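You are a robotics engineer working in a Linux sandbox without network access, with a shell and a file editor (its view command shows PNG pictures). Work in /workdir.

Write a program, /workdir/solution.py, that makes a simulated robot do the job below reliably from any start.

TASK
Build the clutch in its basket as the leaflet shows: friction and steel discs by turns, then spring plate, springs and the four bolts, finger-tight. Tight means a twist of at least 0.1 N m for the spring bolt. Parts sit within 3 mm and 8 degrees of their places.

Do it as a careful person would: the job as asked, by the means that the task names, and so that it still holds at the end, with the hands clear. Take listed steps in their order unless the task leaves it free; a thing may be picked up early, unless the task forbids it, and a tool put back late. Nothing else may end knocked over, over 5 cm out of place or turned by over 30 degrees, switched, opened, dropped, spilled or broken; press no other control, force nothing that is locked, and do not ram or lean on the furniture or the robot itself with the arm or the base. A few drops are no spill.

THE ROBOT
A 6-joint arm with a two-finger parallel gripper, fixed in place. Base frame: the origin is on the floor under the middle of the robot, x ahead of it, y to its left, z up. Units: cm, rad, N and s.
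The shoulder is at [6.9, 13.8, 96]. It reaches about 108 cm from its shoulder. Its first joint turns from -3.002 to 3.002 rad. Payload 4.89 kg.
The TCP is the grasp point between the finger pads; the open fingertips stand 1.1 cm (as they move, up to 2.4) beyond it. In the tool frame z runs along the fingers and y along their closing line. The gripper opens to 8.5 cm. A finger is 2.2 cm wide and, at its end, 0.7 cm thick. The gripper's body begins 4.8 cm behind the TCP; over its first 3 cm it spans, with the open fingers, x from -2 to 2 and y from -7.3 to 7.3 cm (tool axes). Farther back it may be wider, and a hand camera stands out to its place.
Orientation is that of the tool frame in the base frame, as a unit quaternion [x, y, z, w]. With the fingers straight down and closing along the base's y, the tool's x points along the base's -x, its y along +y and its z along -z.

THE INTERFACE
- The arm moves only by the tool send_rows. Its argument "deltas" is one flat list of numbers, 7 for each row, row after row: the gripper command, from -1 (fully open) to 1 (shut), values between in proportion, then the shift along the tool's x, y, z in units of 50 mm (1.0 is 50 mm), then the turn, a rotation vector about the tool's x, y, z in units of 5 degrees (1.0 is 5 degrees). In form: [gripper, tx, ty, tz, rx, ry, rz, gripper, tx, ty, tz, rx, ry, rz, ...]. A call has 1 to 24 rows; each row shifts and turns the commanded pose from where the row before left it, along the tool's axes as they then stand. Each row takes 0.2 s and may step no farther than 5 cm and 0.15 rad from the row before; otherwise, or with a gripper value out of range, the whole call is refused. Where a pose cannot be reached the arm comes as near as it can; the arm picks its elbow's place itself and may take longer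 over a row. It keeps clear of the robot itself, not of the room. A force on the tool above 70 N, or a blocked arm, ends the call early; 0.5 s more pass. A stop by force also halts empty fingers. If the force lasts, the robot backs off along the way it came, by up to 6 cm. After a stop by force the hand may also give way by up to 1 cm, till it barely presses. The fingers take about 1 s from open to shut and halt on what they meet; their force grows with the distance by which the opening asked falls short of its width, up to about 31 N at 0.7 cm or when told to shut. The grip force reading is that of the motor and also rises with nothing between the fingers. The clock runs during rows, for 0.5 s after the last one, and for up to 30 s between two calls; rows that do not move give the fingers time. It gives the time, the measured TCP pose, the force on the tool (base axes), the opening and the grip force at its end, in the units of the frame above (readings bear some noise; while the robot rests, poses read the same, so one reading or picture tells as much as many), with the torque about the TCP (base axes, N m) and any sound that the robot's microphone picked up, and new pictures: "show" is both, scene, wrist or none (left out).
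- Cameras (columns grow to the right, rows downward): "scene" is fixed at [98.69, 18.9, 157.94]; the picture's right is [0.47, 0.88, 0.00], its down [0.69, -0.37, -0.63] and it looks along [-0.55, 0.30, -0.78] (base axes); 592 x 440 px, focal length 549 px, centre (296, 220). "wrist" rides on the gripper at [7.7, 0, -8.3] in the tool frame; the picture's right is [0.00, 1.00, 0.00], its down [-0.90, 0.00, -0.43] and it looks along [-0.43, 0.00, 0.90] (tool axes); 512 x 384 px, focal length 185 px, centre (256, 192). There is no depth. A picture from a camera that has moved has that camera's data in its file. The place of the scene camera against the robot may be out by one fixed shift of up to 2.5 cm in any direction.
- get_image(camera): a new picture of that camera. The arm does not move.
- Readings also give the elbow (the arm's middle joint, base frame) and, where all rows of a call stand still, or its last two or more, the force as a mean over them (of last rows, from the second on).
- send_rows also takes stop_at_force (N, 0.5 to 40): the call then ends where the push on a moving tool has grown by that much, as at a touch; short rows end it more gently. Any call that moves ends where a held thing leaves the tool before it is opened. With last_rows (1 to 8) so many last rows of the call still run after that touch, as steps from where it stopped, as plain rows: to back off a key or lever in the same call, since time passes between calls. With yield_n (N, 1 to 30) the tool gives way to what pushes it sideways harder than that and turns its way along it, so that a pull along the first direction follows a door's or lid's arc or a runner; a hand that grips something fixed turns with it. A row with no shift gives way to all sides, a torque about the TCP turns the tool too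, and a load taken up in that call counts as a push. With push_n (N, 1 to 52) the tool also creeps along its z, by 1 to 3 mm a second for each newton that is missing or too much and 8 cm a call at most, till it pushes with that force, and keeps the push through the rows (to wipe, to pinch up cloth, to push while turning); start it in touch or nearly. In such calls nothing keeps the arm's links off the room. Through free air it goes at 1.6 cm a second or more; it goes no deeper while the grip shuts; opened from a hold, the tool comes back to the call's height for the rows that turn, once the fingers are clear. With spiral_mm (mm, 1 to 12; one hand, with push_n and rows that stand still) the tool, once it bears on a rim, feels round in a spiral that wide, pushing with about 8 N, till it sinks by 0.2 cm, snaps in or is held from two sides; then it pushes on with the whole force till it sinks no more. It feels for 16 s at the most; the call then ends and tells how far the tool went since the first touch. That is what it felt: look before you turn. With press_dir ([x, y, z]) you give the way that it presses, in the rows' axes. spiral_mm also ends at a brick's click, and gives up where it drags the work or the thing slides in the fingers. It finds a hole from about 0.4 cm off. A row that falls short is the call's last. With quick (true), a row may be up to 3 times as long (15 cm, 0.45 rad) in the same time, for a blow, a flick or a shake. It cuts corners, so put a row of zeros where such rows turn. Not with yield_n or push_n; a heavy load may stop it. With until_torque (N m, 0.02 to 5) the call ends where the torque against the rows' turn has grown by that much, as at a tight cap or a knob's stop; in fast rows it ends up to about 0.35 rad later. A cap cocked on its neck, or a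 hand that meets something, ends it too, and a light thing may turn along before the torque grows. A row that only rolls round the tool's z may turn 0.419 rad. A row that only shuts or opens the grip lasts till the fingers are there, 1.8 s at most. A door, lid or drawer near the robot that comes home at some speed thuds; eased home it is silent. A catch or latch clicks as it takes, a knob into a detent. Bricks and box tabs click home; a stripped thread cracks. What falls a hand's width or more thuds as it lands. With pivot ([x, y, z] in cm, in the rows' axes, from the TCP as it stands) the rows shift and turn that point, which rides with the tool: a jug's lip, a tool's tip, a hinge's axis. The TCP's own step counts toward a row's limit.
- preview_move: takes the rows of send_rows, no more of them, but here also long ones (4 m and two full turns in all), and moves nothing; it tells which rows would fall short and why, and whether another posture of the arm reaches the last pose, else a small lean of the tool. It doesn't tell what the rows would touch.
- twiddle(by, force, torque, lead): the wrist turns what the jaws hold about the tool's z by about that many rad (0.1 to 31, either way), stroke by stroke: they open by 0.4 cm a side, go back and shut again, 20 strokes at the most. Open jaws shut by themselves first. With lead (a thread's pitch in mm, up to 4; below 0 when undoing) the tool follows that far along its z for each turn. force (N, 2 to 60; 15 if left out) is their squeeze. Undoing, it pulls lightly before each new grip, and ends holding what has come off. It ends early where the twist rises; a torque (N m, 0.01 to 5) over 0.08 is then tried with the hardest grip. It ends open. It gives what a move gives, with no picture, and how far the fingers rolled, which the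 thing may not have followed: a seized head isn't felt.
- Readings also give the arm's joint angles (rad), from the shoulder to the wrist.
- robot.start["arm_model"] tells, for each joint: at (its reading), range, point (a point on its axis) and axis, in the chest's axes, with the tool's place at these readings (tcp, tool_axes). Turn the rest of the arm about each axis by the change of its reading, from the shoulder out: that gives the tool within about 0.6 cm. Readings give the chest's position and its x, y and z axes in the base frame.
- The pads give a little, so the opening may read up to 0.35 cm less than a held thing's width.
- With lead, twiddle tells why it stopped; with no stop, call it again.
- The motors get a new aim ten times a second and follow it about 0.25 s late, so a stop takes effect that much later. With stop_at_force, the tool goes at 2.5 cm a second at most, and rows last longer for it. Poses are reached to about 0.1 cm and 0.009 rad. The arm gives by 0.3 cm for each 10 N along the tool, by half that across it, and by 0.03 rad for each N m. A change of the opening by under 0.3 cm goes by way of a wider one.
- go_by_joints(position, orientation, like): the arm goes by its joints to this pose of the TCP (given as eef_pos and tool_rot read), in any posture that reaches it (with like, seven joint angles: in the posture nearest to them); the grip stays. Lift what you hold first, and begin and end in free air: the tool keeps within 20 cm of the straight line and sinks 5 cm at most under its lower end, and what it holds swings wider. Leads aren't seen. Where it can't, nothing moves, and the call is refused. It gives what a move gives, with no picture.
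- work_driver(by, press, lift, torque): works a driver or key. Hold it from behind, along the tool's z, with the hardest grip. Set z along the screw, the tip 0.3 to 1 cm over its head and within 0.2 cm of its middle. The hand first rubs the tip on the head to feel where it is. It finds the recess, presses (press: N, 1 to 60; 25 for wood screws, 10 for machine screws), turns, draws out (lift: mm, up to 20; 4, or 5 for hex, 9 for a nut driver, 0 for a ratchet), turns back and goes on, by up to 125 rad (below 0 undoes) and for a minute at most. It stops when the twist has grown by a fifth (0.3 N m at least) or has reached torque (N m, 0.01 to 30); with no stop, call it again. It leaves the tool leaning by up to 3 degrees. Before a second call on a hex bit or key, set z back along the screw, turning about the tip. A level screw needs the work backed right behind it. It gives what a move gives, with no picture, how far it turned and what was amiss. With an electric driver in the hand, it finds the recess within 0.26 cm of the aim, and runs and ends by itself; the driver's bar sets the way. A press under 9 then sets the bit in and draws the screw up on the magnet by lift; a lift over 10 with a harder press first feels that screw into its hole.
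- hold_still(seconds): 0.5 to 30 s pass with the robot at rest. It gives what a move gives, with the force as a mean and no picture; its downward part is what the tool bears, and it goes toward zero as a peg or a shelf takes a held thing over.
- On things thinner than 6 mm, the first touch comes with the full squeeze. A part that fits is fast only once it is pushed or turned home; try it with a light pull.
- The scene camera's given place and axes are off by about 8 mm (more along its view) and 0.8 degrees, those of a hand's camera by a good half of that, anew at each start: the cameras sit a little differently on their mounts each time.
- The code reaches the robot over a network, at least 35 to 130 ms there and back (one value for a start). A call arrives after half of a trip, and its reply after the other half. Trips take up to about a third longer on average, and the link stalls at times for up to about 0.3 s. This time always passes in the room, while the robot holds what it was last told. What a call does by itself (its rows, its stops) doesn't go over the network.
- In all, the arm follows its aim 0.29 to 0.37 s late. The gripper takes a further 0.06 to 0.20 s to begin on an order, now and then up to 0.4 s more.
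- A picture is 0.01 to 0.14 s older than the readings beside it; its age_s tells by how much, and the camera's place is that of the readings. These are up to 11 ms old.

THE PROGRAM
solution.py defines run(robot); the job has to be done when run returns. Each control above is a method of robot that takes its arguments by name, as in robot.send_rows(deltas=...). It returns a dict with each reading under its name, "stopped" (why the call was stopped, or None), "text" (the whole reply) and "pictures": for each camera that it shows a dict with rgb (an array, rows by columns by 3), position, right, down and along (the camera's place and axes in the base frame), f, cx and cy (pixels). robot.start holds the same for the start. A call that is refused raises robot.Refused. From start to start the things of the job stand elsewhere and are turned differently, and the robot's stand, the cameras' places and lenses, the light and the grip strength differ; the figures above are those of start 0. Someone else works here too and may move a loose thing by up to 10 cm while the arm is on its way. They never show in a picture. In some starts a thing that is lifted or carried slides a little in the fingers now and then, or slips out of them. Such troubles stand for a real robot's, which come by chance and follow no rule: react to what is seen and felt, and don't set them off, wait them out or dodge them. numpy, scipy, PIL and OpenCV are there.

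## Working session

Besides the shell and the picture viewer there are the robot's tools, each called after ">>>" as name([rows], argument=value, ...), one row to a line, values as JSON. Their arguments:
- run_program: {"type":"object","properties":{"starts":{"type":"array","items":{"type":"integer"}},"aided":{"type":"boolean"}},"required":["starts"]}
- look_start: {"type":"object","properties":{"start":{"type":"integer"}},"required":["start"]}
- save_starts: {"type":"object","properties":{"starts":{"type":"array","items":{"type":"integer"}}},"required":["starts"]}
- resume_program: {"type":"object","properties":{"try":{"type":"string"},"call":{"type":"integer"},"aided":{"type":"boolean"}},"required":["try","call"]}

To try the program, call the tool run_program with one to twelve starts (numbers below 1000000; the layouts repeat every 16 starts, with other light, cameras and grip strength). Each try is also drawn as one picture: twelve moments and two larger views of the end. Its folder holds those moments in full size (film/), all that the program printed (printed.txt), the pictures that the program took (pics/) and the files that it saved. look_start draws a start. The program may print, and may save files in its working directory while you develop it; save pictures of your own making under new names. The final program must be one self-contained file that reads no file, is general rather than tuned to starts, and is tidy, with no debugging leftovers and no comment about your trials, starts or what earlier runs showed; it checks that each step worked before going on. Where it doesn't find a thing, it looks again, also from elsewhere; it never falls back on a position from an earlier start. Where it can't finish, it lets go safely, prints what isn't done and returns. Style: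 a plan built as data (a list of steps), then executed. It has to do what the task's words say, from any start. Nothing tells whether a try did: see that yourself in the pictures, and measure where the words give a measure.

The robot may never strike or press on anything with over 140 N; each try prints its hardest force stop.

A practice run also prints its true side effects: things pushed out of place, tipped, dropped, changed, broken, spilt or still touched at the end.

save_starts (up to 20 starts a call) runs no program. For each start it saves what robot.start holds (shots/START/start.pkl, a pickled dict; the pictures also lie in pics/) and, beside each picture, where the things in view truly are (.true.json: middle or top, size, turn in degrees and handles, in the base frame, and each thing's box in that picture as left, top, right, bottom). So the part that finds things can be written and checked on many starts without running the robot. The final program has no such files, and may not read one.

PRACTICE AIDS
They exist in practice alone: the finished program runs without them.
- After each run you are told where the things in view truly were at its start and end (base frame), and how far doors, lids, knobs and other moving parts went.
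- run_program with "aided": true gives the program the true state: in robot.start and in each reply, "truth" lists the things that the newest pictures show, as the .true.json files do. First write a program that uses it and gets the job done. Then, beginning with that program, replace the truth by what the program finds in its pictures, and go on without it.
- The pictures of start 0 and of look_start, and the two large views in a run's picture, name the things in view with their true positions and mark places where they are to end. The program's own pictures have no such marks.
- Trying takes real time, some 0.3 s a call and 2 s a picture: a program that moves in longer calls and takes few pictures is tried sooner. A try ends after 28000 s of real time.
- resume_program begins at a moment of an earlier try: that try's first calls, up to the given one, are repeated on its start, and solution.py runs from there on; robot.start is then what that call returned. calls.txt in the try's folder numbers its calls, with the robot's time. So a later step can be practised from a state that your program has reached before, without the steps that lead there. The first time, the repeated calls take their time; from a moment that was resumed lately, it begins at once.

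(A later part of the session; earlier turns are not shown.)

```bash
cd /workdir && cat src/00*.py src/05_dev.py src/10_core.py src/15_hand.py src/20_arm.py
```

```text
import pickle, io as _io, glob as _glob, time as _time  # DEV
_KEPT = []  # DEV
def TRACE(*a):  # DEV
    with open('trace.txt', 'a') as f: print(*a, file=f)  # DEV
def LOG(*a):  # DEV
    print(*a); TRACE('##', *a)  # DEV
def KEEP(picture, arm):  # DEV
    _KEPT.append(1)  # DEV
    TRACE('picture', len(_KEPT) - 1, arm.reading['time'])  # DEV
    pickle.dump(dict(picture=picture, tool=(arm.pose.p, arm.pose.R), width=arm.width, fix=(arm.fix.p, arm.fix.R), gains=arm.gains, truth=arm.reading.get('truth'), time=arm.reading['time']), open('v%03d.pkl' % (len(_KEPT) - 1), 'wb'))  # DEV
def _flat(o, memo):  # DEV
    if isinstance(o, (list, tuple)): return type(o)(_flat(x, memo) for x in o) if type(o) in (list, tuple) else None  # DEV
    if isinstance(o, dict): return {k: _flat(v, memo) for k, v in o.items()}  # DEV
    if type(o).__name__ in ('Job', 'Arm', 'Reach', 'Scene', 'Part', 'Pose', 'Grip'):  # DEV
        if id(o) not in memo: memo[id(o)] = {'__c': type(o).__name__, **{k: _flat(v, memo) for k, v in vars(o).items() if k not in ('robot', 'reading', 'views')}}  # DEV
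        return memo[id(o)]  # DEV
    return o  # DEV
def _unflat(o, memo):  # DEV
    if isinstance(o, (list, tuple)): return type(o)(_unflat(x, memo) for x in o)  # DEV
    if isinstance(o, dict) and '__c' in o:  # DEV
        if id(o) not in memo:  # DEV
            memo[id(o)] = x = object.__new__(globals()[o['__c']]); vars(x).update({k: _unflat(v, memo) for k, v in o.items() if k != '__c'})  # DEV
        return memo[id(o)]  # DEV
    return {k: _unflat(v, memo) for k, v in o.items()} if isinstance(o, dict) else o  # DEV
def SAVE(job):  # DEV
    pickle.dump(_flat(job, {}), open('state_%07.1f.pkl' % job.arm.reading['time'], 'wb'))  # DEV
def LOAD(robot):  # DEV
    if not RESUME: return None  # DEV
    job = _unflat(pickle.loads(RESUME), {}); job.arm.robot, job.arm.reading = robot, robot.start  # DEV
    return job  # DEV
RESUME = None  # DEV
import functools
import math

import cv2
import numpy as np
from scipy.spatial.transform import Rotation

PI = math.pi
UP = np.array([0.0, 0.0, 1.0])


class Trouble(Exception):
    """A step did not go as planned."""


# ---------------------------------------------------------------- geometry

def unit(v):
    v = np.asarray(v, float)
    return v / (np.linalg.norm(v, axis=-1, keepdims=True) + 1e-12)


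def norm(v):
    return float(np.linalg.norm(v))


def wrap(angle, period=2 * PI):
    return (angle + period / 2) % period - period / 2


def heading(angle):
    """Level unit vector(s) at the given angle(s) from the x axis."""
    angle = np.asarray(angle, float)
    return np.stack([np.cos(angle), np.sin(angle), np.zeros_like(angle)], -1)


def bearing(v):
    return math.atan2(v[1], v[0])


def turn(rotvec):
    return cv2.Rodrigues(np.asarray(rotvec, float))[0]


def rotvec_of(matrix):
    return Rotation.from_matrix(matrix).as_rotvec()


def swing(a, b):
    """Rotation vector of the shortest turn from direction a to direction b."""
    axis = np.cross(a, b)
    if norm(axis) < 1e-9:
        return np.zeros(3) if a @ b > 0 else PI * unit(np.cross(a, [0.6, 0.8, 0.0]))
    return unit(axis) * math.atan2(norm(axis), a @ b)


class Pose:
    """A rigid transform: position p and axes R (as columns)."""

    def __init__(self, p=(0, 0, 0), R=None):
        self.p = np.array(p, float)
        self.R = np.eye(3) if R is None else np.array(R, float)

    def __call__(self, points):
        return np.asarray(points, float) @ self.R.T + self.p

    def __matmul__(self, other):
        return Pose(self(other.p), self.R @ other.R)

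    def inv(self):
        return Pose(-self.p @ self.R, self.R.T)

    def moved(self, shift):
        return Pose(self.p + shift, self.R)

    def raised(self, dz):
        return self.moved(dz * UP)

    def at_height(self, z):
        return self.raised(z - self.p[2])

    def nudged(self, x):
        """Shifted by x[:3] and turned about its own origin by x[3:6], both in outer axes."""
        return Pose(self.p + x[:3], turn(x[3:6]) @ self.R)

    def spun(self, angle):
        return Pose(self.p, self.R @ turn(angle * UP))

    @property
    def axis(self):
        return self.R[:, 2]

    @property
    def yaw(self):
        return bearing((turn(swing(self.axis, UP)) @ self.R)[:, 0])

    @property
    def tilt(self):
        return math.acos(np.clip(self.R[2, 2], -1, 1))


def level(p, yaw=0.0):
    return Pose(p, turn(yaw * UP))


def fingers_down(yaw, lean=0.0):
    """Tool axes with the camera towards yaw; a positive lean lifts the camera's side."""
    c, s = math.cos(yaw), math.sin(yaw)
    return np.array([[c, s, 0], [s, -c, 0], [0, 0, -1.0]]) @ turn([0, lean, 0])


def tip_reach(width):
    """How far the fingertips stand beyond the TCP at an opening."""
    return math.sqrt(5.72 ** 2 - (width / 2 - 0.6) ** 2) - 3.29


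# ---------------------------------------------------------------- pictures

class View:
    """One picture with the camera's reported pose; `fix` corrects that pose."""

    def __init__(self, picture, fix=None, width=None):
        self.rgb = np.asarray(picture["rgb"], np.float32)
        axes = np.array([picture["right"], picture["down"], picture["along"]], float).T
        self.given = Pose(picture["position"], Rotation.from_matrix(axes).as_matrix())
        self.f = float(picture["f"])
        self.centre = np.array([picture["cx"] - 0.5, picture["cy"] - 0.5])
        self.fix = fix or Pose()
        self.width = width
        self.free = np.ones(self.rgb.shape[:2], np.uint8)
        self.tool = None

    @property
    def pose(self):
        return self.given @ self.fix

    def project(self, points, pose=None):
        pose = pose or self.pose
        q = (np.asarray(points, float) - pose.p) @ pose.R
        return self.centre + self.f * q[..., :2] / np.maximum(q[..., 2:], 0.5)

    def rays(self, pixels):
        xy = (np.asarray(pixels, float) - self.centre) / self.f
        return unit(np.concatenate([xy, np.ones_like(xy[..., :1])], -1) @ self.pose.R.T)

    def on_plane(self, pixels, z):
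        rays, eye = self.rays(pixels), self.pose.p
        return eye + rays * (z - eye[2]) / np.minimum(rays[..., 2:], -1e-3)

    def sample(self, image, pixels, mode=cv2.INTER_LINEAR):
        pixels = np.clip(pixels, -1000, 2000).astype(np.float32)
        flat = pixels.reshape(-1, pixels.shape[-2], 2)
        values = cv2.remap(image, flat[..., 0], flat[..., 1], mode)
        return values.reshape(pixels.shape[:-1] + image.shape[2:])

    def sees(self, pixels):
        return self.sample(self.free, pixels, cv2.INTER_NEAREST) > 0


class Grid:
    """A square level raster; rows run along y, columns along x."""

    def __init__(self, centre, half, step):
        self.step, self.n = step, 2 * int(half / step) + 1
        self.origin = np.asarray(centre[:2], float) - (self.n // 2) * step

    def points(self, z):
        ticks = np.arange(self.n) * self.step
        x, y = np.meshgrid(self.origin[0] + ticks, self.origin[1] + ticks)
        return np.stack([x, y, np.full_like(x, z)], -1)

    def cell(self, points):
        return (np.asarray(points)[..., :2] - self.origin) / self.step

    def point(self, column, row, z):
        return np.array([*(self.origin + self.step * np.array([column, row])), z])

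    def rectify(self, view, z, image=None):
        """The picture laid on the plane at height z, and where it is valid."""
        pixels = view.project(self.points(z))
        return view.sample(view.rgb if image is None else image, pixels), view.sees(pixels)


def chroma(rgb):
    """Red over green and green over blue as logarithms: free of brightness."""
    logs = np.log(np.maximum(rgb, 0) + 6.0)
    return logs[..., 0] - logs[..., 1], logs[..., 1] - logs[..., 2]


# ---------------------------------------------------------------- the hand's shape

def finger_pieces(width):
    """Convex pieces of both fingers: (half width along tool x, outline in tool y and z)."""
    h, t = width / 2, tip_reach(width)
    shut = 0.8 * (1 - width / 8.5)
    knuckle = np.array([3.06 + 3.17 * math.cos(shut - 0.12), -8.35 + 3.17 * math.sin(shut - 0.12)])

    def link(a, b, radius):
        rim = radius * heading(np.arange(8) * PI / 4)[:, :2]
        return np.vstack([rim + a, rim + b])

    half = [(1.1, np.array([[h, t], [h + 0.75, t], [h + 1.3, t - 3.75], [h, t - 3.75]])),
            (1.35, np.array([[h + 0.1, t - 3.75], [h + 1.5, t - 3.75], [h + 3.1, t - 4.8], [h + 3.1, t - 5.6],
                             [h + 0.1, t - 5.0]])),
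            (1.95, link([1.32, -7.75], [h + 0.75, t - 4.45], 0.65)),
            (1.35, link(knuckle, [h + 2.55, t - 5.1], 0.65))]
    return half + [(x, outline * [-1, 1]) for x, outline in half]


def prism(half, outline):
    return np.vstack([np.insert(outline, 0, x, axis=1) for x in (-half, half)])


def hand_mask(view):
    """Which pixels of the hand camera's picture the hand itself leaves free."""
    covered = np.zeros(view.rgb.shape[:2], np.uint8)
    palm = (3.75, np.array([[-3.75, -6.6], [3.75, -6.6], [3.75, -8.5], [-3.75, -8.5]]))
    for half, outline in finger_pieces(view.width) + [palm]:
        pixels = view.project(view.tool(prism(half, outline)))
        cv2.fillConvexPoly(covered, cv2.convexHull(np.rint(pixels).astype(np.int32)), 1)
    free = 1 - cv2.dilate(covered, np.ones((3, 3), np.uint8))
    free[:1], free[-1:], free[:, :1], free[:, -1:] = 0, 0, 0, 0
    return free


@functools.lru_cache(maxsize=None)
def finger_points(width):
    """Points on the surface of both fingers and of the palm between them, in the tool frame."""
    points = []
    for half, outline in finger_pieces(width) + [(2.0, np.array([[-2.5, -4.8], [2.5, -4.8], [3.5, -8], [-3.5, -8]]))]:
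        spacing = 0.38 if half < 1.2 else 1.0
        corners = cv2.convexHull(outline.astype(np.float32))[:, 0]
        border = np.vstack([np.linspace(a, b, math.ceil(norm(b - a) / spacing), endpoint=False)
                            for a, b in zip(corners, np.roll(corners, -1, 0))])
        points += [np.insert(border, 0, x, axis=1) for x in np.linspace(-half, half, 5 if half < 1.2 else 3)]
    return np.vstack(points)


# ---------------------------------------------------------------- the arm

OPEN = 8.5
ROLL_LIMIT = 2.98


class Reach:
    """Closed-form reach and wrist roll of the arm, from the robot's own model."""

    def __init__(self, start):
        model = start["arm_model"]
        point, side = np.array(model["point"], float), np.array(model["axis"][1], float)
        self.shoulder = point[0] + start["chest position"]
        out = np.cross(side, UP)
        flat = (point - point[0]) @ np.array([out, UP]).T
        self.offset = float((point[5] - point[0]) @ side)
        self.span = norm(flat[3] - flat[1]) + norm(flat[4] - flat[3])
        axis5, axis6 = np.array(model["axis"][5], float), np.array(model["axis"][6], float)
        self.wrist = abs(float((point[6] - point[4]) @ axis5))
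        self.hand = float((np.array(model["tcp"]) - point[5]) @ axis6)

    def solve(self, pose):
        """Spare reach in cm, the first joint's angle and the last joint's angle."""
        centre = pose.p - self.hand * pose.axis - self.shoulder
        base = bearing(centre) - math.asin(min(1.0, self.offset / max(norm(centre[:2]), 1e-6)))
        side = heading(base + PI / 2)
        inward = unit(np.cross(side, pose.axis))
        spare = self.span - norm(centre - self.offset * side + self.wrist * inward)
        x = pose.R[:, 0]
        return spare, base, math.atan2(np.cross(inward, x) @ pose.axis, inward @ x)

    def wrist_points(self, pose):
        """Where the wrist's housings are for a tool pose."""
        side = heading(self.solve(pose)[1] + PI / 2)
        centre, inward = pose.p - self.hand * pose.axis, self.wrist * unit(np.cross(side, pose.axis))
        return centre + np.array([0 * side, inward, inward - self.offset * side])

    def allows(self, pose, spare=0.5):
        left, _, roll = self.solve(pose)
        return left >= spare and abs(roll) <= ROLL_LIMIT


class Arm:
    """Motion, grip and pictures on top of the robot's controls."""

    def __init__(self, robot):
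        self.robot = robot
        self.reading = robot.start
        self.reach = Reach(robot.start)
        self.aim = self.pose
        self.opening = OPEN
        self.mount = self.pose.inv() @ View(robot.start["pictures"]["wrist"]).given
        self.fix = Pose()
        self.gains = np.ones(3, np.float32)

    @property
    def pose(self):
        return Pose(self.reading["eef_pos"], Rotation.from_quat(self.reading["tool_rot"]).as_matrix())

    @property
    def width(self):
        return float(self.reading["gripper_width"])

    @property
    def force(self):
        return np.array(self.reading["force"], float)

    @property
    def eye(self):
        """The hand camera in the tool frame."""
        return self.mount @ self.fix

    def body(self, pose, width):
        """Spheres that cover the fingers, the hand, its camera and the wrist, as (centres, radii)."""
        camera = self.eye([0, 0, -1.3])
        balls = np.array([[0, 0, -11, 4.3], [0, 0, -15, 4.4], [0, 0, -20, 5.0], [-4.2, 0, -12, 3.0], [*camera, 2.3],
                          [*(camera + [3.5, 0, -13]) / 2, 1.3]])
        fingers = finger_points(round(width, 1))
        centres = np.vstack([pose(fingers), pose(balls[:, :3]), self.reach.wrist_points(pose)])
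        return centres, np.r_[np.zeros(len(fingers)), balls[:, 3], [7.0] * 3]

    def line(self, start, goal, step):
        """Poses along a straight line; the wrist rolls the way round that its joint allows."""
        parts = []
        for pose in (start, goal):
            lean = swing(-UP, pose.axis)
            _, base, roll = self.reach.solve(pose)
            yaw = bearing((turn(-lean) @ pose.R)[:, 0])
            near = PI + base - roll
            parts.append((lean, near + wrap(yaw - near)))
        (lean0, yaw0), (lean1, yaw1) = parts
        angle = norm(lean1 - lean0) + abs(yaw1 - yaw0)
        count = max(1, math.ceil(norm(goal.p - start.p) / step), math.ceil(angle / 0.14))
        return [Pose(start.p + t * (goal.p - start.p),
                     turn(lean0 + t * (lean1 - lean0)) @ fingers_down(yaw0 + t * (yaw1 - yaw0)))
                for t in np.arange(1, count + 1) / count]

    def send(self, poses, show=None, **options):
        """Runs through the poses; tells why the robot stopped early, if it did."""
        for first in range(0, len(poses), 24):
            deltas, last = [], self.aim
            for pose in poses[first:first + 24]:
                step = last.inv() @ pose
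                deltas += [1 - 2 * self.opening / OPEN, *(step.p / 5), *(rotvec_of(step.R) / math.radians(5))]
                last = pose
            if show and first + 24 >= len(poses):
                options["show"] = show
            self.reading = self.robot.send_rows(deltas=[float(v) for v in deltas], **options)
            self.aim = last
            TRACE('send', self.reading['time'], self.aim.p.round(2), self.reading['eef_pos'], self.reading['force'], self.opening, self.width, self.reading['stopped'] or '', self.reading.get('sound', ''))  # DEV
            if self.reading["stopped"] or norm(self.pose.p - last.p) > 1.2:
                self.aim = self.pose
                return self.reading["stopped"] or "fell short"
        return None

    def move(self, *goals, step=4.5, rest=0, **options):
        """Straight lines through the goals; `rest` still rows let the arm come to a halt."""
        poses, last = [], self.aim
        for goal in goals:
            if poses:
                poses.append(last)
            poses += self.line(last, goal, step)
            last = goal
        return self.send(poses + [last] * rest, **options)

    def go(self, *goals, **options):
        """A move through free air, which has to arrive."""
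        stopped = self.move(*goals, **options)
        if stopped:
            raise Trouble("the arm was stopped: " + stopped)

    def route(self, goal, height):
        """Corners of a way to the goal: up to the height, across and down."""
        start = self.aim
        if norm(goal.p[:2] - start.p[:2]) < 0.5 and norm(rotvec_of(start.R.T @ goal.R)) < 0.1:
            return [goal]
        corners = [self.within_reach(start.at_height(height))] if start.p[2] < height - 0.5 else []
        if goal.p[2] < height - 0.5:
            corners.append(self.within_reach(goal.at_height(height)))
        return corners + [goal]

    def within_reach(self, pose):
        """The pose, drawn towards the shoulder as far as the arm needs."""
        inward = -heading(bearing(pose.p - self.reach.shoulder))
        return pose.moved(inward * max(0.0, 0.4 - self.reach.solve(pose)[0]) * 1.1)

    def settle(self, goal, point=(0, 0, 0), across=0.06, upward=0.12, tries=7):
        """Corrects until a point that rides with the tool is where the goal pose puts it."""
        for count in range(tries + 1):
            error = goal(point) - self.pose(point)
            slack = 1 + 0.1 * count
            if count == tries or (norm(error[:2]) < across * slack and abs(error[2]) < upward * slack):
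                break
            self.send([self.aim.moved(0.7 * error)] * 2)
        TRACE('settled', count, error.round(3))  # DEV
        return error

    def set_grip(self, opening, **options):
        self.opening = float(np.clip(opening, 0.0, OPEN))
        self.send([self.aim], **options)

    def hold(self, seconds=0.5):
        """Rests and gives the mean force."""
        self.reading = self.robot.hold_still(seconds=seconds)
        return self.force

    def picture(self, camera="wrist"):
        pictures = self.reading.get("pictures") or {}
        if camera not in pictures:
            pictures = self.robot.get_image(camera=camera)["pictures"]
        if camera != "wrist":
            return View(pictures[camera])
        view = View(pictures[camera], self.fix, self.width)
        view.rgb, view.tool = view.rgb * self.gains, self.pose
        view.free = hand_mask(view)
        KEEP(pictures[camera], self)  # DEV
        self.reading = dict(self.reading, pictures={})
        return view

    def viewpoint(self, target, height, yaw, lean=0.0):
        """A tool pose at this height with the target in the clear part of the hand camera's picture."""
        for share in np.arange(0, 0.8, 0.1):
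            outward = heading(bearing(target - self.reach.shoulder))
            R = turn(share * np.cross(-UP, outward)) @ fingers_down(yaw, lean)
            eye, sight = R @ self.eye.p, R @ unit([-0.12, 0, 1])
            pose = Pose(target - sight * (target[2] - height - eye[2]) / sight[2] - eye, R)
            if self.reach.solve(pose)[0] > 1.0:
                break
        roll = self.reach.solve(pose)[2]
        return self.within_reach(pose.spun(np.clip(roll, -2.8, 2.8) - roll))cat: 'src/00*.py': No such file or directory
```

```bash
cd /workdir && cat src/30_rings.py src/35_basket.py src/40_small.py
```

```text
# ---------------------------------------------------------------- fitting outlines to edges

class Outline:
    """Points on a thing's upper edges, with level normals that point out of the (maybe bright) material."""

    def __init__(self, *pieces, bright=False):
        self.bright = bright
        self.points = np.vstack([p for p, _ in pieces])
        self.normals = np.vstack([n for _, n in pieces])


def circle(radius, angles, z=0.0, hole=False, centre=(0, 0)):
    out = heading(angles)
    return radius * out + [*centre, z], -out if hole else out


def rectangle(half_x, half_y, z=0.0, spacing=0.6):
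    points, normals = [], []
    for k, (near, far) in enumerate([(half_x, half_y), (half_y, half_x)] * 2):
        along = np.arange(0.3 - far, far - 0.2, spacing)[:, None]
        points.append(near * heading(k * PI / 2) + along * heading((k + 1) * PI / 2) + z * UP)
        normals.append(np.tile(heading(k * PI / 2), (len(along), 1)))
    return np.vstack(points), np.vstack(normals)


def repeated(count, offsets_deg):
    return np.radians(np.add.outer(np.arange(count) * 360 / count, offsets_deg)).ravel()


class Edges:
    """The picture's edges nearest to an outline. Edges with a side face below them are left out."""

    def __init__(self, view, outline, pose, reach, hidden=None):
        points, normals = pose(outline.points), outline.normals @ pose.R.T
        sight = points - view.pose.p
        pixels = view.project(points)
        along = unit(view.project(points + 0.02 * np.cross(pose.axis, normals)) - pixels)
        across = along[:, ::-1] * [1, -1]
        offsets = np.arange(-reach - 1.5, reach + 1.6, 0.5)
        lines = pixels[:, None] + offsets[:, None] * across[:, None]
        facing = np.sum(unit(sight) * normals, 1)
        keep = (facing > -0.12) & (sight @ view.pose.axis > 2) & view.sees(lines).all(1)
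        if hidden is not None:
            keep &= ~hidden(view, points)
        self.view, self.expected = view, int(keep.sum())
        profile = view.sample(view.rgb, lines, cv2.INTER_CUBIC)
        profile = profile + 1.5 * (profile - profile.mean(2, keepdims=True))
        change = profile[:, 3:] + profile[:, 2:-1] - profile[:, 1:-2] - profile[:, :-3]
        slope = np.linalg.norm(change, axis=2)
        if outline.bright:
            outward = np.sign(np.sum((view.project(points + 0.02 * normals) - pixels) * across, 1))
            slope = np.maximum(-outward[:, None] * change.sum(2) / math.sqrt(3), 0)
        middles = offsets[:-3] + 0.75
        crest = (slope[:, 1:-1] >= slope[:, :-2]) & (slope[:, 1:-1] >= slope[:, 2:])
        merit = crest * np.sqrt(slope[:, 1:-1]) * np.exp(-0.5 * (middles[1:-1] / reach) ** 2)
        best, rows = merit.argmax(1) + 1, np.arange(len(points))
        before, top, after = (slope[rows, best + k] for k in (-1, 0, 1))
        shift = middles[best] + 0.25 * (before - after) / np.minimum(before - 2 * top + after, -1e-6)
        keep &= (merit.max(1) > 0) & (top > 12)
        self.points, self.across = outline.points[keep], across[keep]
        self.targets = (pixels + shift[:, None] * across)[keep]
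        self.weights = np.sqrt(np.minimum(top[keep] / 60, 1.0))

    def misses(self, pose, camera=None):
        return np.sum((self.view.project(pose(self.points), camera) - self.targets) * self.across, 1)


def solve(residuals, size, scale=0.4, rounds=25):
    """Robust least squares from zero, by damped and reweighted Gauss-Newton steps."""
    def cost(r):
        return np.log1p((r / scale) ** 2).sum()

    x, damping = np.zeros(size), 1e-3
    r = residuals(x)
    for _ in range(rounds):
        slopes = np.array([residuals(x + step) - r for step in 1e-4 * np.eye(size)]) / 1e-4
        weighted = slopes / (1 + (r / scale) ** 2)
        curve = weighted @ slopes.T
        for _ in range(6):
            step = -np.linalg.solve(curve + damping * np.diag(np.diag(curve)) + 1e-9 * np.eye(size), weighted @ r)
            trial = residuals(x + step)
            if cost(trial) <= cost(r):
                break
            damping *= 10
        else:
            break
        gain, x, r, damping = cost(r) - cost(trial), x + step, trial, damping / 4
        if gain < 2e-4 * cost(r):
            break
    return x


def fit_outline(views, outline, pose, spread, reaches=(4, 3, 2, 1.5), hidden=None):
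    """Refines a pose; `spread` is its doubt in x, y, z and about them. Also gives the share of edges met."""
    spread, prior = np.array(spread, float), pose
    for reach in reaches:
        found = [Edges(view, outline, pose, reach, hidden) for view in views]
        so_far = np.r_[pose.p - prior.p, rotvec_of(pose.R @ prior.R.T)]

        def residuals(x):
            trial = pose.nudged(x * spread)
            pull = 0.05 * (so_far / spread + x)
            return np.concatenate([e.weights * e.misses(trial) for e in found] + [np.tile(pull, 16)])

        pose = pose.nudged(solve(residuals, 6, 0.25 * reach) * spread)
    met = sum(int((np.abs(e.misses(pose)) < 0.6).sum()) for e in found)
    return pose, met / max(sum(e.expected for e in found), 0.15 * len(outline.points))


# ---------------------------------------------------------------- discs (origin: middle of the top face)

DISC_RADIUS, DISC_BORE, TOOTH_RADIUS, TAB_RADIUS = 5.2, 4.09, 3.89, 5.95
THICKNESS = {"friction": 0.3, "steel": 0.2}
PITCH = {"friction": PI / 3, "steel": PI / 6}
OUTLINES = {
    "friction": Outline(circle(5.24, repeated(6, [11, 19, 23, 26, 34, 37, 41, 49])),
                        circle(4.15, repeated(24, [5, 10]), hole=True)),
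    "steel": Outline(circle(DISC_RADIUS, repeated(60, [0])),
                     circle(DISC_BORE, repeated(12, [-2, 2]), hole=True),
                     circle(TOOTH_RADIUS, repeated(12, [13, 17]), hole=True)),
    "plain": Outline(circle(DISC_RADIUS, repeated(72, [0]))),
}


def ring_scores(view, grid, z):
    """How well a friction disc and a steel disc fit at each cell of the grid, from 0 to 1."""
    pad = int(6.5 / grid.step) + 1
    wide = Grid(grid.point(grid.n // 2, grid.n // 2, z), (grid.n // 2 + pad + 0.5) * grid.step, grid.step)
    rgb, seen = wide.rectify(view, z)
    red, yellow = chroma(cv2.GaussianBlur(rgb, (0, 0), 0.2 / grid.step))
    scores = {}
    for kind, feature in (("friction", red), ("steel", -np.hypot(red, yellow))):
        image, total = np.where(seen, feature, np.nan), 0.0
        for direction in heading(np.arange(24) * PI / 12):
            corners = np.rint(np.outer([3.3, 4.62, 6.0], direction[:2]) / grid.step).astype(int) + pad
            inside, band, outside = (image[y:y + grid.n, x:x + grid.n] for x, y in corners)
            total = total + np.clip(np.nan_to_num(band - np.maximum(inside, outside)), -0.1, 0.2)
        scores[kind] = total / (24 * 0.2)
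    return scores


def peaks(score, grid, z, least, apart, most):
    """The best cells of a score as (value, point), best first."""
    score, found = np.array(score, np.float32), []
    while len(found) < most and score.max() >= least:
        row, column = np.unravel_index(score.argmax(), score.shape)
        found.append((float(score[row, column]), grid.point(column, row, z)))
        cv2.circle(score, (int(column), int(row)), int(apart / grid.step), -1e9, -1)
    return found


def spot_ring(view, kind, near, half):
    """The best place for a level disc near a point, as (score, point)."""
    grid = Grid(near, half, 0.15)
    score = cv2.GaussianBlur(ring_scores(view, grid, near[2])[kind], (0, 0), 1.5)
    return peaks(score, grid, near[2], -9, 1, 1)[0]


def harmonic(views, pose, order, radii, measure, side=0):
    """Phase of a pattern that repeats `order` times round a disc; `measure` maps colours at the radii to a value."""
    angles, total = np.arange(720) * PI / 360, 0j
    window = np.ones(720 // order)
    for view in views:
        points = pose(np.multiply.outer(radii, heading(angles)))
        pixels = view.project(points)
        away = np.sum(unit(points[0] - view.pose.p) * unit(points[0] - pose.p), 1)
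        seen = view.sees(pixels).all(0) & (side * away > -0.25)
        value = measure(*view.sample(view.rgb, pixels)) * seen

        def smooth(v):
            return np.convolve(np.tile(v, 3), window, "same")[720:1440] / len(window)

        ripple = value - smooth(value)
        ripple = ripple / (smooth(np.abs(ripple)) + 0.3 * np.abs(ripple[seen]).mean() + 1e-6) if seen.any() else ripple
        total += np.sum(ripple * (smooth(seen) > 0.99) * np.exp(1j * order * angles))
    return np.angle(total) / order


def disc_turn(views, kind, pose, known=False):
    """The disc's pose with its x axis on a tab or on a gap between teeth."""
    if kind == "steel":
        return pose.spun(harmonic(views, pose, 12, [3.98, 4.5], lambda a, b: np.linalg.norm(a - b, axis=1), -1))
    if not known:
        pose = pose.spun(harmonic(views, pose, 6, [5.55], lambda a: -np.hypot(*chroma(a))))
    return pose.spun(harmonic(views, pose, 24, [4.4, 4.6, 4.8], lambda *c: -chroma(sum(c) / 3)[0]))


def fit_disc(views, kind, pose, spread=(0.5, 0.5, 0.3, 0.1, 0.1), known=False, hidden=None):
    """The disc's pose and the share of its edges that were met."""
    spread = (*spread, 1e-5)
    first = OUTLINES["plain" if kind == "steel" and not known else kind]
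    pose, _ = fit_outline(views, first, pose, spread, (5, 4, 3), hidden)
    pose = disc_turn(views, kind, pose, known)
    pose, share = fit_outline(views, OUTLINES[kind], pose, spread, (2.5, 2, 1.5), hidden)
    return disc_turn(views, kind, pose, True), share


def calibrate(views, discs):
    """Finds how the hand camera really sits, from level discs seen in several views.

    Updates the views and gives the correction and the height of the discs' underside."""
    fix, height = views[0].fix, np.median([pose.p[2] - THICKNESS[kind] for kind, pose in discs])
    places = np.array([pose.p[:2] for _, pose in discs])
    yaws = [pose.yaw for _, pose in discs]

    def unpack(x):
        moved = places + x[7:].reshape(-1, 2)
        poses = [level([*xy, height + x[6] + THICKNESS[kind]], yaw) for xy, yaw, (kind, _) in zip(moved, yaws, discs)]
        return fix.nudged(x[:6] * [1, 1, 1, 0.03, 0.03, 0.03]), poses

    size = 7 + places.size
    for reach in (0, 3, 2, 2, 1.5):
        poses = unpack(np.zeros(size))[1]
        sightings = []
        for k, ((kind, _), pose) in enumerate(zip(discs, poses)):
            for view in views:
                if reach:
                    sightings.append((k, view, Edges(view, OUTLINES[kind], pose, reach)))
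                elif view.sees(view.project(pose.p[None]))[0]:
                    score, point = spot_ring(view, kind, pose.p, 2.5)
                    if score > 0.55:
                        sightings.append((k, view, view.project(point)))

        def residuals(x):
            trial, moved = unpack(x)
            cameras = {id(view): view.given @ trial for view in views}
            return np.concatenate([0.1 * x] + [
                seen.weights * seen.misses(moved[k], cameras[id(view)]) if reach else
                view.project(moved[k].p, cameras[id(view)]) - seen for k, view, seen in sightings])

        x = solve(residuals, size, 0.25 * reach or 2.0)
        fix, poses = unpack(x)
        places, height = places + x[7:].reshape(-1, 2), height + x[6]
        for view in views:
            view.fix = fix
        yaws = [disc_turn(views, kind, pose).yaw for (kind, _), pose in zip(discs, poses)]
    return fix, height, [(kind, level(pose.p, yaw)) for (kind, _), pose, yaw in zip(discs, poses, yaws)]


def rings_at(view, grid, z):
    """The level discs that a picture shows at a height, as (score, kind, point)."""
    scores = ring_scores(view, grid, z)
    return [(score, kind, point) for kind in scores for score, point in peaks(scores[kind], grid, z, 0.45, 5, 4)]


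def first_sight(view, grid, z):
    """The level discs at about this height, as (kind, pose), set to the height that their size tells."""
    heights = z + (view.pose.p[2] - z) * np.array([0, -0.08, 0.08, -0.16, 0.16])
    rings = max((rings_at(view, grid, h) for h in heights), key=lambda found: sum(ring[0] for ring in found))
    for _ in range(2):
        if len({kind for _, kind, _ in rings}) < 2:
            return []
        fits = [fit_outline([view], OUTLINES["plain"], level(point), (5, 5, 8, 1e-5, 1e-5, 1e-5), (3, 2, 2, 1.5))
                for _, _, point in rings]
        rings = rings_at(view, grid, np.median([pose.p[2] for pose, _ in sorted(fits, key=lambda fit: -fit[1])[:5]]))
    return [(kind, level(point)) for _, kind, point in rings]


# ---------------------------------------------------------------- the basket (origin: on the bench under its axis)

RAIL_TOP, BASE_TOP, FLOOR, HUB_TOP, WALL_TOP, POST_TOP = 1.4, 1.95, 3.4, 5.2, 5.6, 8.2
POSTS = 2.6 * heading(PI / 4 + np.arange(4) * PI / 2)
OUTLINES["posts"] = Outline(*[circle(radius, repeated(12, [0]), POST_TOP, radius < 0.4, post[:2])
                              for post in POSTS for radius in (0.31, 0.5)], bright=True)
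OUTLINES["basket"] = Outline(circle(3.27, repeated(48, [0]), HUB_TOP, hole=True),
                             (OUTLINES["posts"].points, OUTLINES["posts"].normals), bright=True)


def log_grey(rgb):
    return np.log(np.maximum(rgb.mean(-1), 0) + 6.0)


def post_scores(view, grid, z):
    """How much each cell looks like the top of a post: a bright ring round a dark hole."""
    rgb, seen = grid.rectify(view, z)
    grey = cv2.GaussianBlur(log_grey(rgb), (0, 0), 0.05 / grid.step)
    pad = int(0.5 / grid.step) + 1
    padded = np.pad(grey, pad, "edge")
    corners = np.rint(heading(np.arange(12) * PI / 6)[:, :2] * 0.41 / grid.step).astype(int) + pad
    rises = [np.clip(padded[y:y + grid.n, x:x + grid.n] - grey, -0.2, 0.4) for x, y in corners]
    return seen * np.sort(rises, 0)[:8].mean(0) / 0.4


def spot_basket(views, near, half, bench):
    """The likeliest pose of the four posts, as (score, pose)."""
    grid = Grid(near, half + 3, 0.1)
    score = sum(cv2.dilate(np.maximum(post_scores(view, grid, bench + POST_TOP), 0), np.ones((3, 3))) for view in views)
    best, size = (-1.0, None), grid.n - 60
    for yaw in np.arange(0, PI / 2, 0.04):
        corners = np.rint(level([0, 0, 0], yaw)(POSTS)[:, :2] / grid.step).astype(int) + 30
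        four = np.sqrt([score[y:y + size, x:x + size] for x, y in corners]).mean(0) ** 2 / len(views)
        row, column = np.unravel_index(four.argmax(), four.shape)
        if four[row, column] > best[0]:
            best = float(four[row, column]), level(grid.point(column + 30, row + 30, bench), yaw)
    return best


def fit_basket(views, pose):
    """The basket's pose, with its x axis on a slot, and the share of its edges that were met."""
    pose, share = fit_outline(views, OUTLINES["basket"], pose, (0.3, 0.3, 0.1, 1e-5, 1e-5, 0.1), (2, 1.5, 1.2, 1))
    slot = pose.yaw + harmonic(views, pose.raised(WALL_TOP), 6, [5.55], lambda rgb: -log_grey(rgb))
    return min((pose, pose.spun(PI / 2)), key=lambda p: abs(wrap(p.yaw - slot, PI / 3))), share


def grey_gains(views, basket):
    """Gains of red, green and blue that make the basket's bare metal grey."""
    points = basket(np.multiply.outer([1.5, 2.5, 3.5, 4.5], heading(np.arange(36) * PI / 18)) + FLOOR * UP)
    colours = np.vstack([v.sample(v.rgb, v.project(points))[v.sees(v.project(points))] for v in views])
    return np.median(colours[:, 1:2] / np.maximum(colours, 1), 0).astype(np.float32)


# ---------------------------------------------------------------- springs and bolts, by their coloured silhouettes

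# Solids of revolution about each part's z axis: (inner radius, outer radius, bottom, top).
SHAPES = {
    "friction": [(DISC_BORE, 5.6, -0.3, 0.0)],
    "steel": [(TOOTH_RADIUS, DISC_RADIUS, -0.2, 0.0)],
    "plate": [(0.0, DISC_RADIUS, -0.5, 0.0), (0.0, 1.1, 0.0, 1.6)],
    "spring": [(0.0, 0.825, -1.25, 1.25)],
    "bolt": [(0.0, 0.25, -1.2, 0.0), (0.0, 0.95, 0.0, 0.2), (0.0, 0.62, 0.2, 1.1)],
}
RIM = heading(np.arange(20) * PI / 10)


def tint(view, kind):
    """Above zero where the picture has the colour of springs or of bolts."""
    rgb = cv2.GaussianBlur(view.rgb, (0, 0), 0.5) + 6.0
    red, yellow = chroma(rgb)
    if kind == "spring":
        return red - yellow - 0.42
    core = cv2.morphologyEx((yellow - red > 0.3).astype(np.uint8), cv2.MORPH_OPEN, np.ones((2, 2), np.uint8))
    apart = cv2.distanceTransform(1 - core, cv2.DIST_L2, 3)
    behind = ((apart > 3) & (view.free > 0)).astype(np.float32) + 1e-4

    def over_background(image):
        return image - cv2.GaussianBlur(image * behind, (0, 0), 2.5) / cv2.GaussianBlur(behind, (0, 0), 2.5)

    grey = rgb.mean(2)
    glint = np.minimum(over_background(grey) - 60, grey - 170) / 150
    fringe = np.maximum(over_background(yellow - np.maximum(red - 0.3, 0)) - 0.28, glint)
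    return np.where(core > 0, np.maximum(fringe, 0.1), np.minimum(fringe, 0.2 * (3.5 - apart)))


def rims(kind):
    return [np.vstack([outer * RIM + z * UP for z in heights]) for _, outer, *heights in SHAPES[kind]]


def hulls(view, pieces, pose):
    """The convex outline of each piece in the picture."""
    corners = [view.project(pose(piece)) for piece in pieces]
    return [c[cv2.convexHull(c.astype(np.float32), returnPoints=False)[:, 0]] for c in corners]


def beyond(outlines, pixels):
    """How many pixels outside the outlines each pixel lies; below zero inside."""
    distances = []
    for corners in outlines:
        normals = unit(np.roll(corners, -1, 0) - corners)[:, ::-1] * [1, -1]
        distances.append((pixels @ normals.T - np.sum(normals * corners, 1)).max(1))
    return np.min(distances, 0)


def silhouette(view, kind, pose, margin=0):
    mask = np.zeros(view.free.shape, np.uint8)
    for corners in hulls(view, rims(kind), pose):
        cv2.fillConvexPoly(mask, np.rint(np.clip(corners, -2000, 2000) * 16).astype(np.int32), 1, shift=4)
    return cv2.dilate(mask, np.ones((2 * margin + 1,) * 2, np.uint8)) > 0


class Blots:
    """The patches of one part's colour in a picture, with their outer borders."""

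    def __init__(self, view, kind, hidden=None):
        self.view, self.kind, self.hidden = view, kind, hidden
        self.free = view.free.copy()
        fine = cv2.resize(tint(view, kind), None, fx=3, fy=3, interpolation=cv2.INTER_LINEAR) > 0
        fine = cv2.morphologyEx(fine.astype(np.uint8), cv2.MORPH_CLOSE, np.ones((7, 7), np.uint8))
        borders = [b for b in cv2.findContours(fine, cv2.RETR_EXTERNAL, cv2.CHAIN_APPROX_NONE)[0]
                   if cv2.contourArea(b) > 60]
        self.mask = cv2.drawContours(np.zeros_like(fine), borders, -1, 1, -1)[1::3, 1::3] * self.free
        self.borders = np.vstack([np.full((1, 2), -9.0)] + [(b[::4, 0] - 1) / 3 for b in borders])

    def scale(self, point):
        return self.view.f / max((point - self.view.pose.p) @ self.view.pose.axis, 1.0)

    def strike(self, pose):
        """Takes a part that is accounted for out of the picture."""
        covered = silhouette(self.view, self.kind, pose, 2)
        self.mask[covered], self.free[covered] = 0, 0

    def border_near(self, pose, reach):
        pixels = self.borders[self.view.sample(self.free, self.borders[None], cv2.INTER_NEAREST)[0] > 0]
        pixels = pixels[beyond(hulls(self.view, rims(self.kind), pose), pixels) < reach * self.scale(pose.p)]
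        if self.hidden and len(pixels):
            rays, eye = self.view.rays(pixels), self.view.pose.p
            pixels = pixels[~self.hidden(self.view, eye + rays * (rays @ (pose.p - eye) - 0.3)[:, None])]
        return pixels

    def middles(self):
        depth = cv2.distanceTransform(self.mask, cv2.DIST_L2, 3)
        depth = cv2.GaussianBlur(depth, (0, 0), 1.0)
        return np.argwhere((depth > 1.5) & (depth >= cv2.dilate(depth, np.ones((7, 7)))))[:, ::-1].astype(float)

    def overlap(self, pose):
        """Areas in square cm: the part's silhouette in view, its coloured share, and colour just outside it."""
        inside, around = (silhouette(self.view, self.kind, pose, m) & (self.free > 0) for m in (0, 3))
        counts = [inside.sum(), self.mask[inside].sum(), self.mask[around & ~inside].sum()]
        return np.array(counts, float) / self.scale(pose.p) ** 2


def fit_blots(blots, pose, spread=(1, 1, 1, 1, 1, 1e-5), reaches=(0.7, 0.3)):
    """Refines a spring's or bolt's pose; `spread` is its doubt along and about its own axes. Also rates the fit."""
    spread, prior, pieces = np.array(spread, float), pose, rims(blots[0].kind)
    for reach in reaches:
        seen = [(b.view, b.border_near(pose, reach), b.scale(pose.p)) for b in blots]
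        seen = [entry for entry in seen if len(entry[1]) >= 6]
        if not seen:
            return pose, 0.0
        offset = prior.inv() @ pose
        so_far = np.r_[offset.p, rotvec_of(offset.R)] / spread

        def residuals(x):
            trial = pose @ Pose().nudged(x * spread)
            misses = [beyond(hulls(view, pieces, trial), pixels) for view, pixels, _ in seen]
            return np.concatenate(misses + [np.tile(0.15 * (so_far + x), 16)])

        x = solve(residuals, 6, 3.0 * reach, 12)
        closeness = np.exp(-0.5 * residuals(x)[:-96] ** 2).mean()
        pose = pose @ Pose().nudged(x * spread)
    whole, coloured, spilt = sum(b.overlap(pose) for b in blots)
    return pose, closeness * coloured / (whole + spilt + 1e-6)


def along_axis(point, axis):
    return Pose(point, turn(swing(UP, unit(axis))))


def fit_afresh(blots, point):
    """The best fit near a point, whichever way the part lies."""
    kind = blots[0].kind
    ring = heading(np.arange(6) * PI / 6) if kind == "spring" else heading(np.arange(8) * PI / 4) - 0.35 * UP
    axes = [UP, *ring] + [-UP] * (kind == "bolt")
    nearest = sorted(blots, key=lambda b: -b.overlap(Pose(point))[1] * b.scale(point))[:3]
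    trials = [fit_blots(nearest, along_axis(point, axis), reaches=(0.8,)) for axis in axes]
    best = sorted(trials, key=lambda trial: -trial[1])[:2]
    pose, rating = max((fit_blots(blots, pose) for pose, _ in best), key=lambda trial: trial[1])
    return along_axis(pose.p, -pose.axis if kind == "spring" and pose.axis[2] < 0 else pose.axis), rating


def find_small(views, kind, heights, allowed, known=(), hidden=None):
    """Every spring or bolt that two or more views agree on, as (pose, rating)."""
    blots, found = [Blots(view, kind, hidden) for view in views], []
    for pose in known:
        for b in blots:
            b.strike(pose)
    tried = []
    for _ in range(8):
        rays = [b.view.on_plane(b.middles(), z) for b in blots for z in heights]
        points = np.vstack(rays)
        points = points[allowed(points)]
        for point in tried:
            points = points[np.linalg.norm(points - point, axis=1) > 1.2]
        if not len(points):
            break
        votes = 0.0
        for b in blots:
            pixels = b.view.project(points)[None]
            colour = b.view.sample(cv2.GaussianBlur(b.mask.astype(np.float32), (0, 0), 2.0), pixels)[0]
            votes = votes + (b.view.sample(b.free, pixels, cv2.INTER_NEAREST)[0] > 0) * (1.6 * colour - 0.6)
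        if votes.max() < 1.15:
            break
        tried.append(points[votes.argmax()])
        pose, rating = fit_afresh(blots, tried[-1])
        if rating > 0.3 and heights[0] - 0.6 < pose.p[2] < heights[-1] + 0.6:
            found.append((pose, rating))
            for b in blots:
                b.strike(pose)
    return found
```

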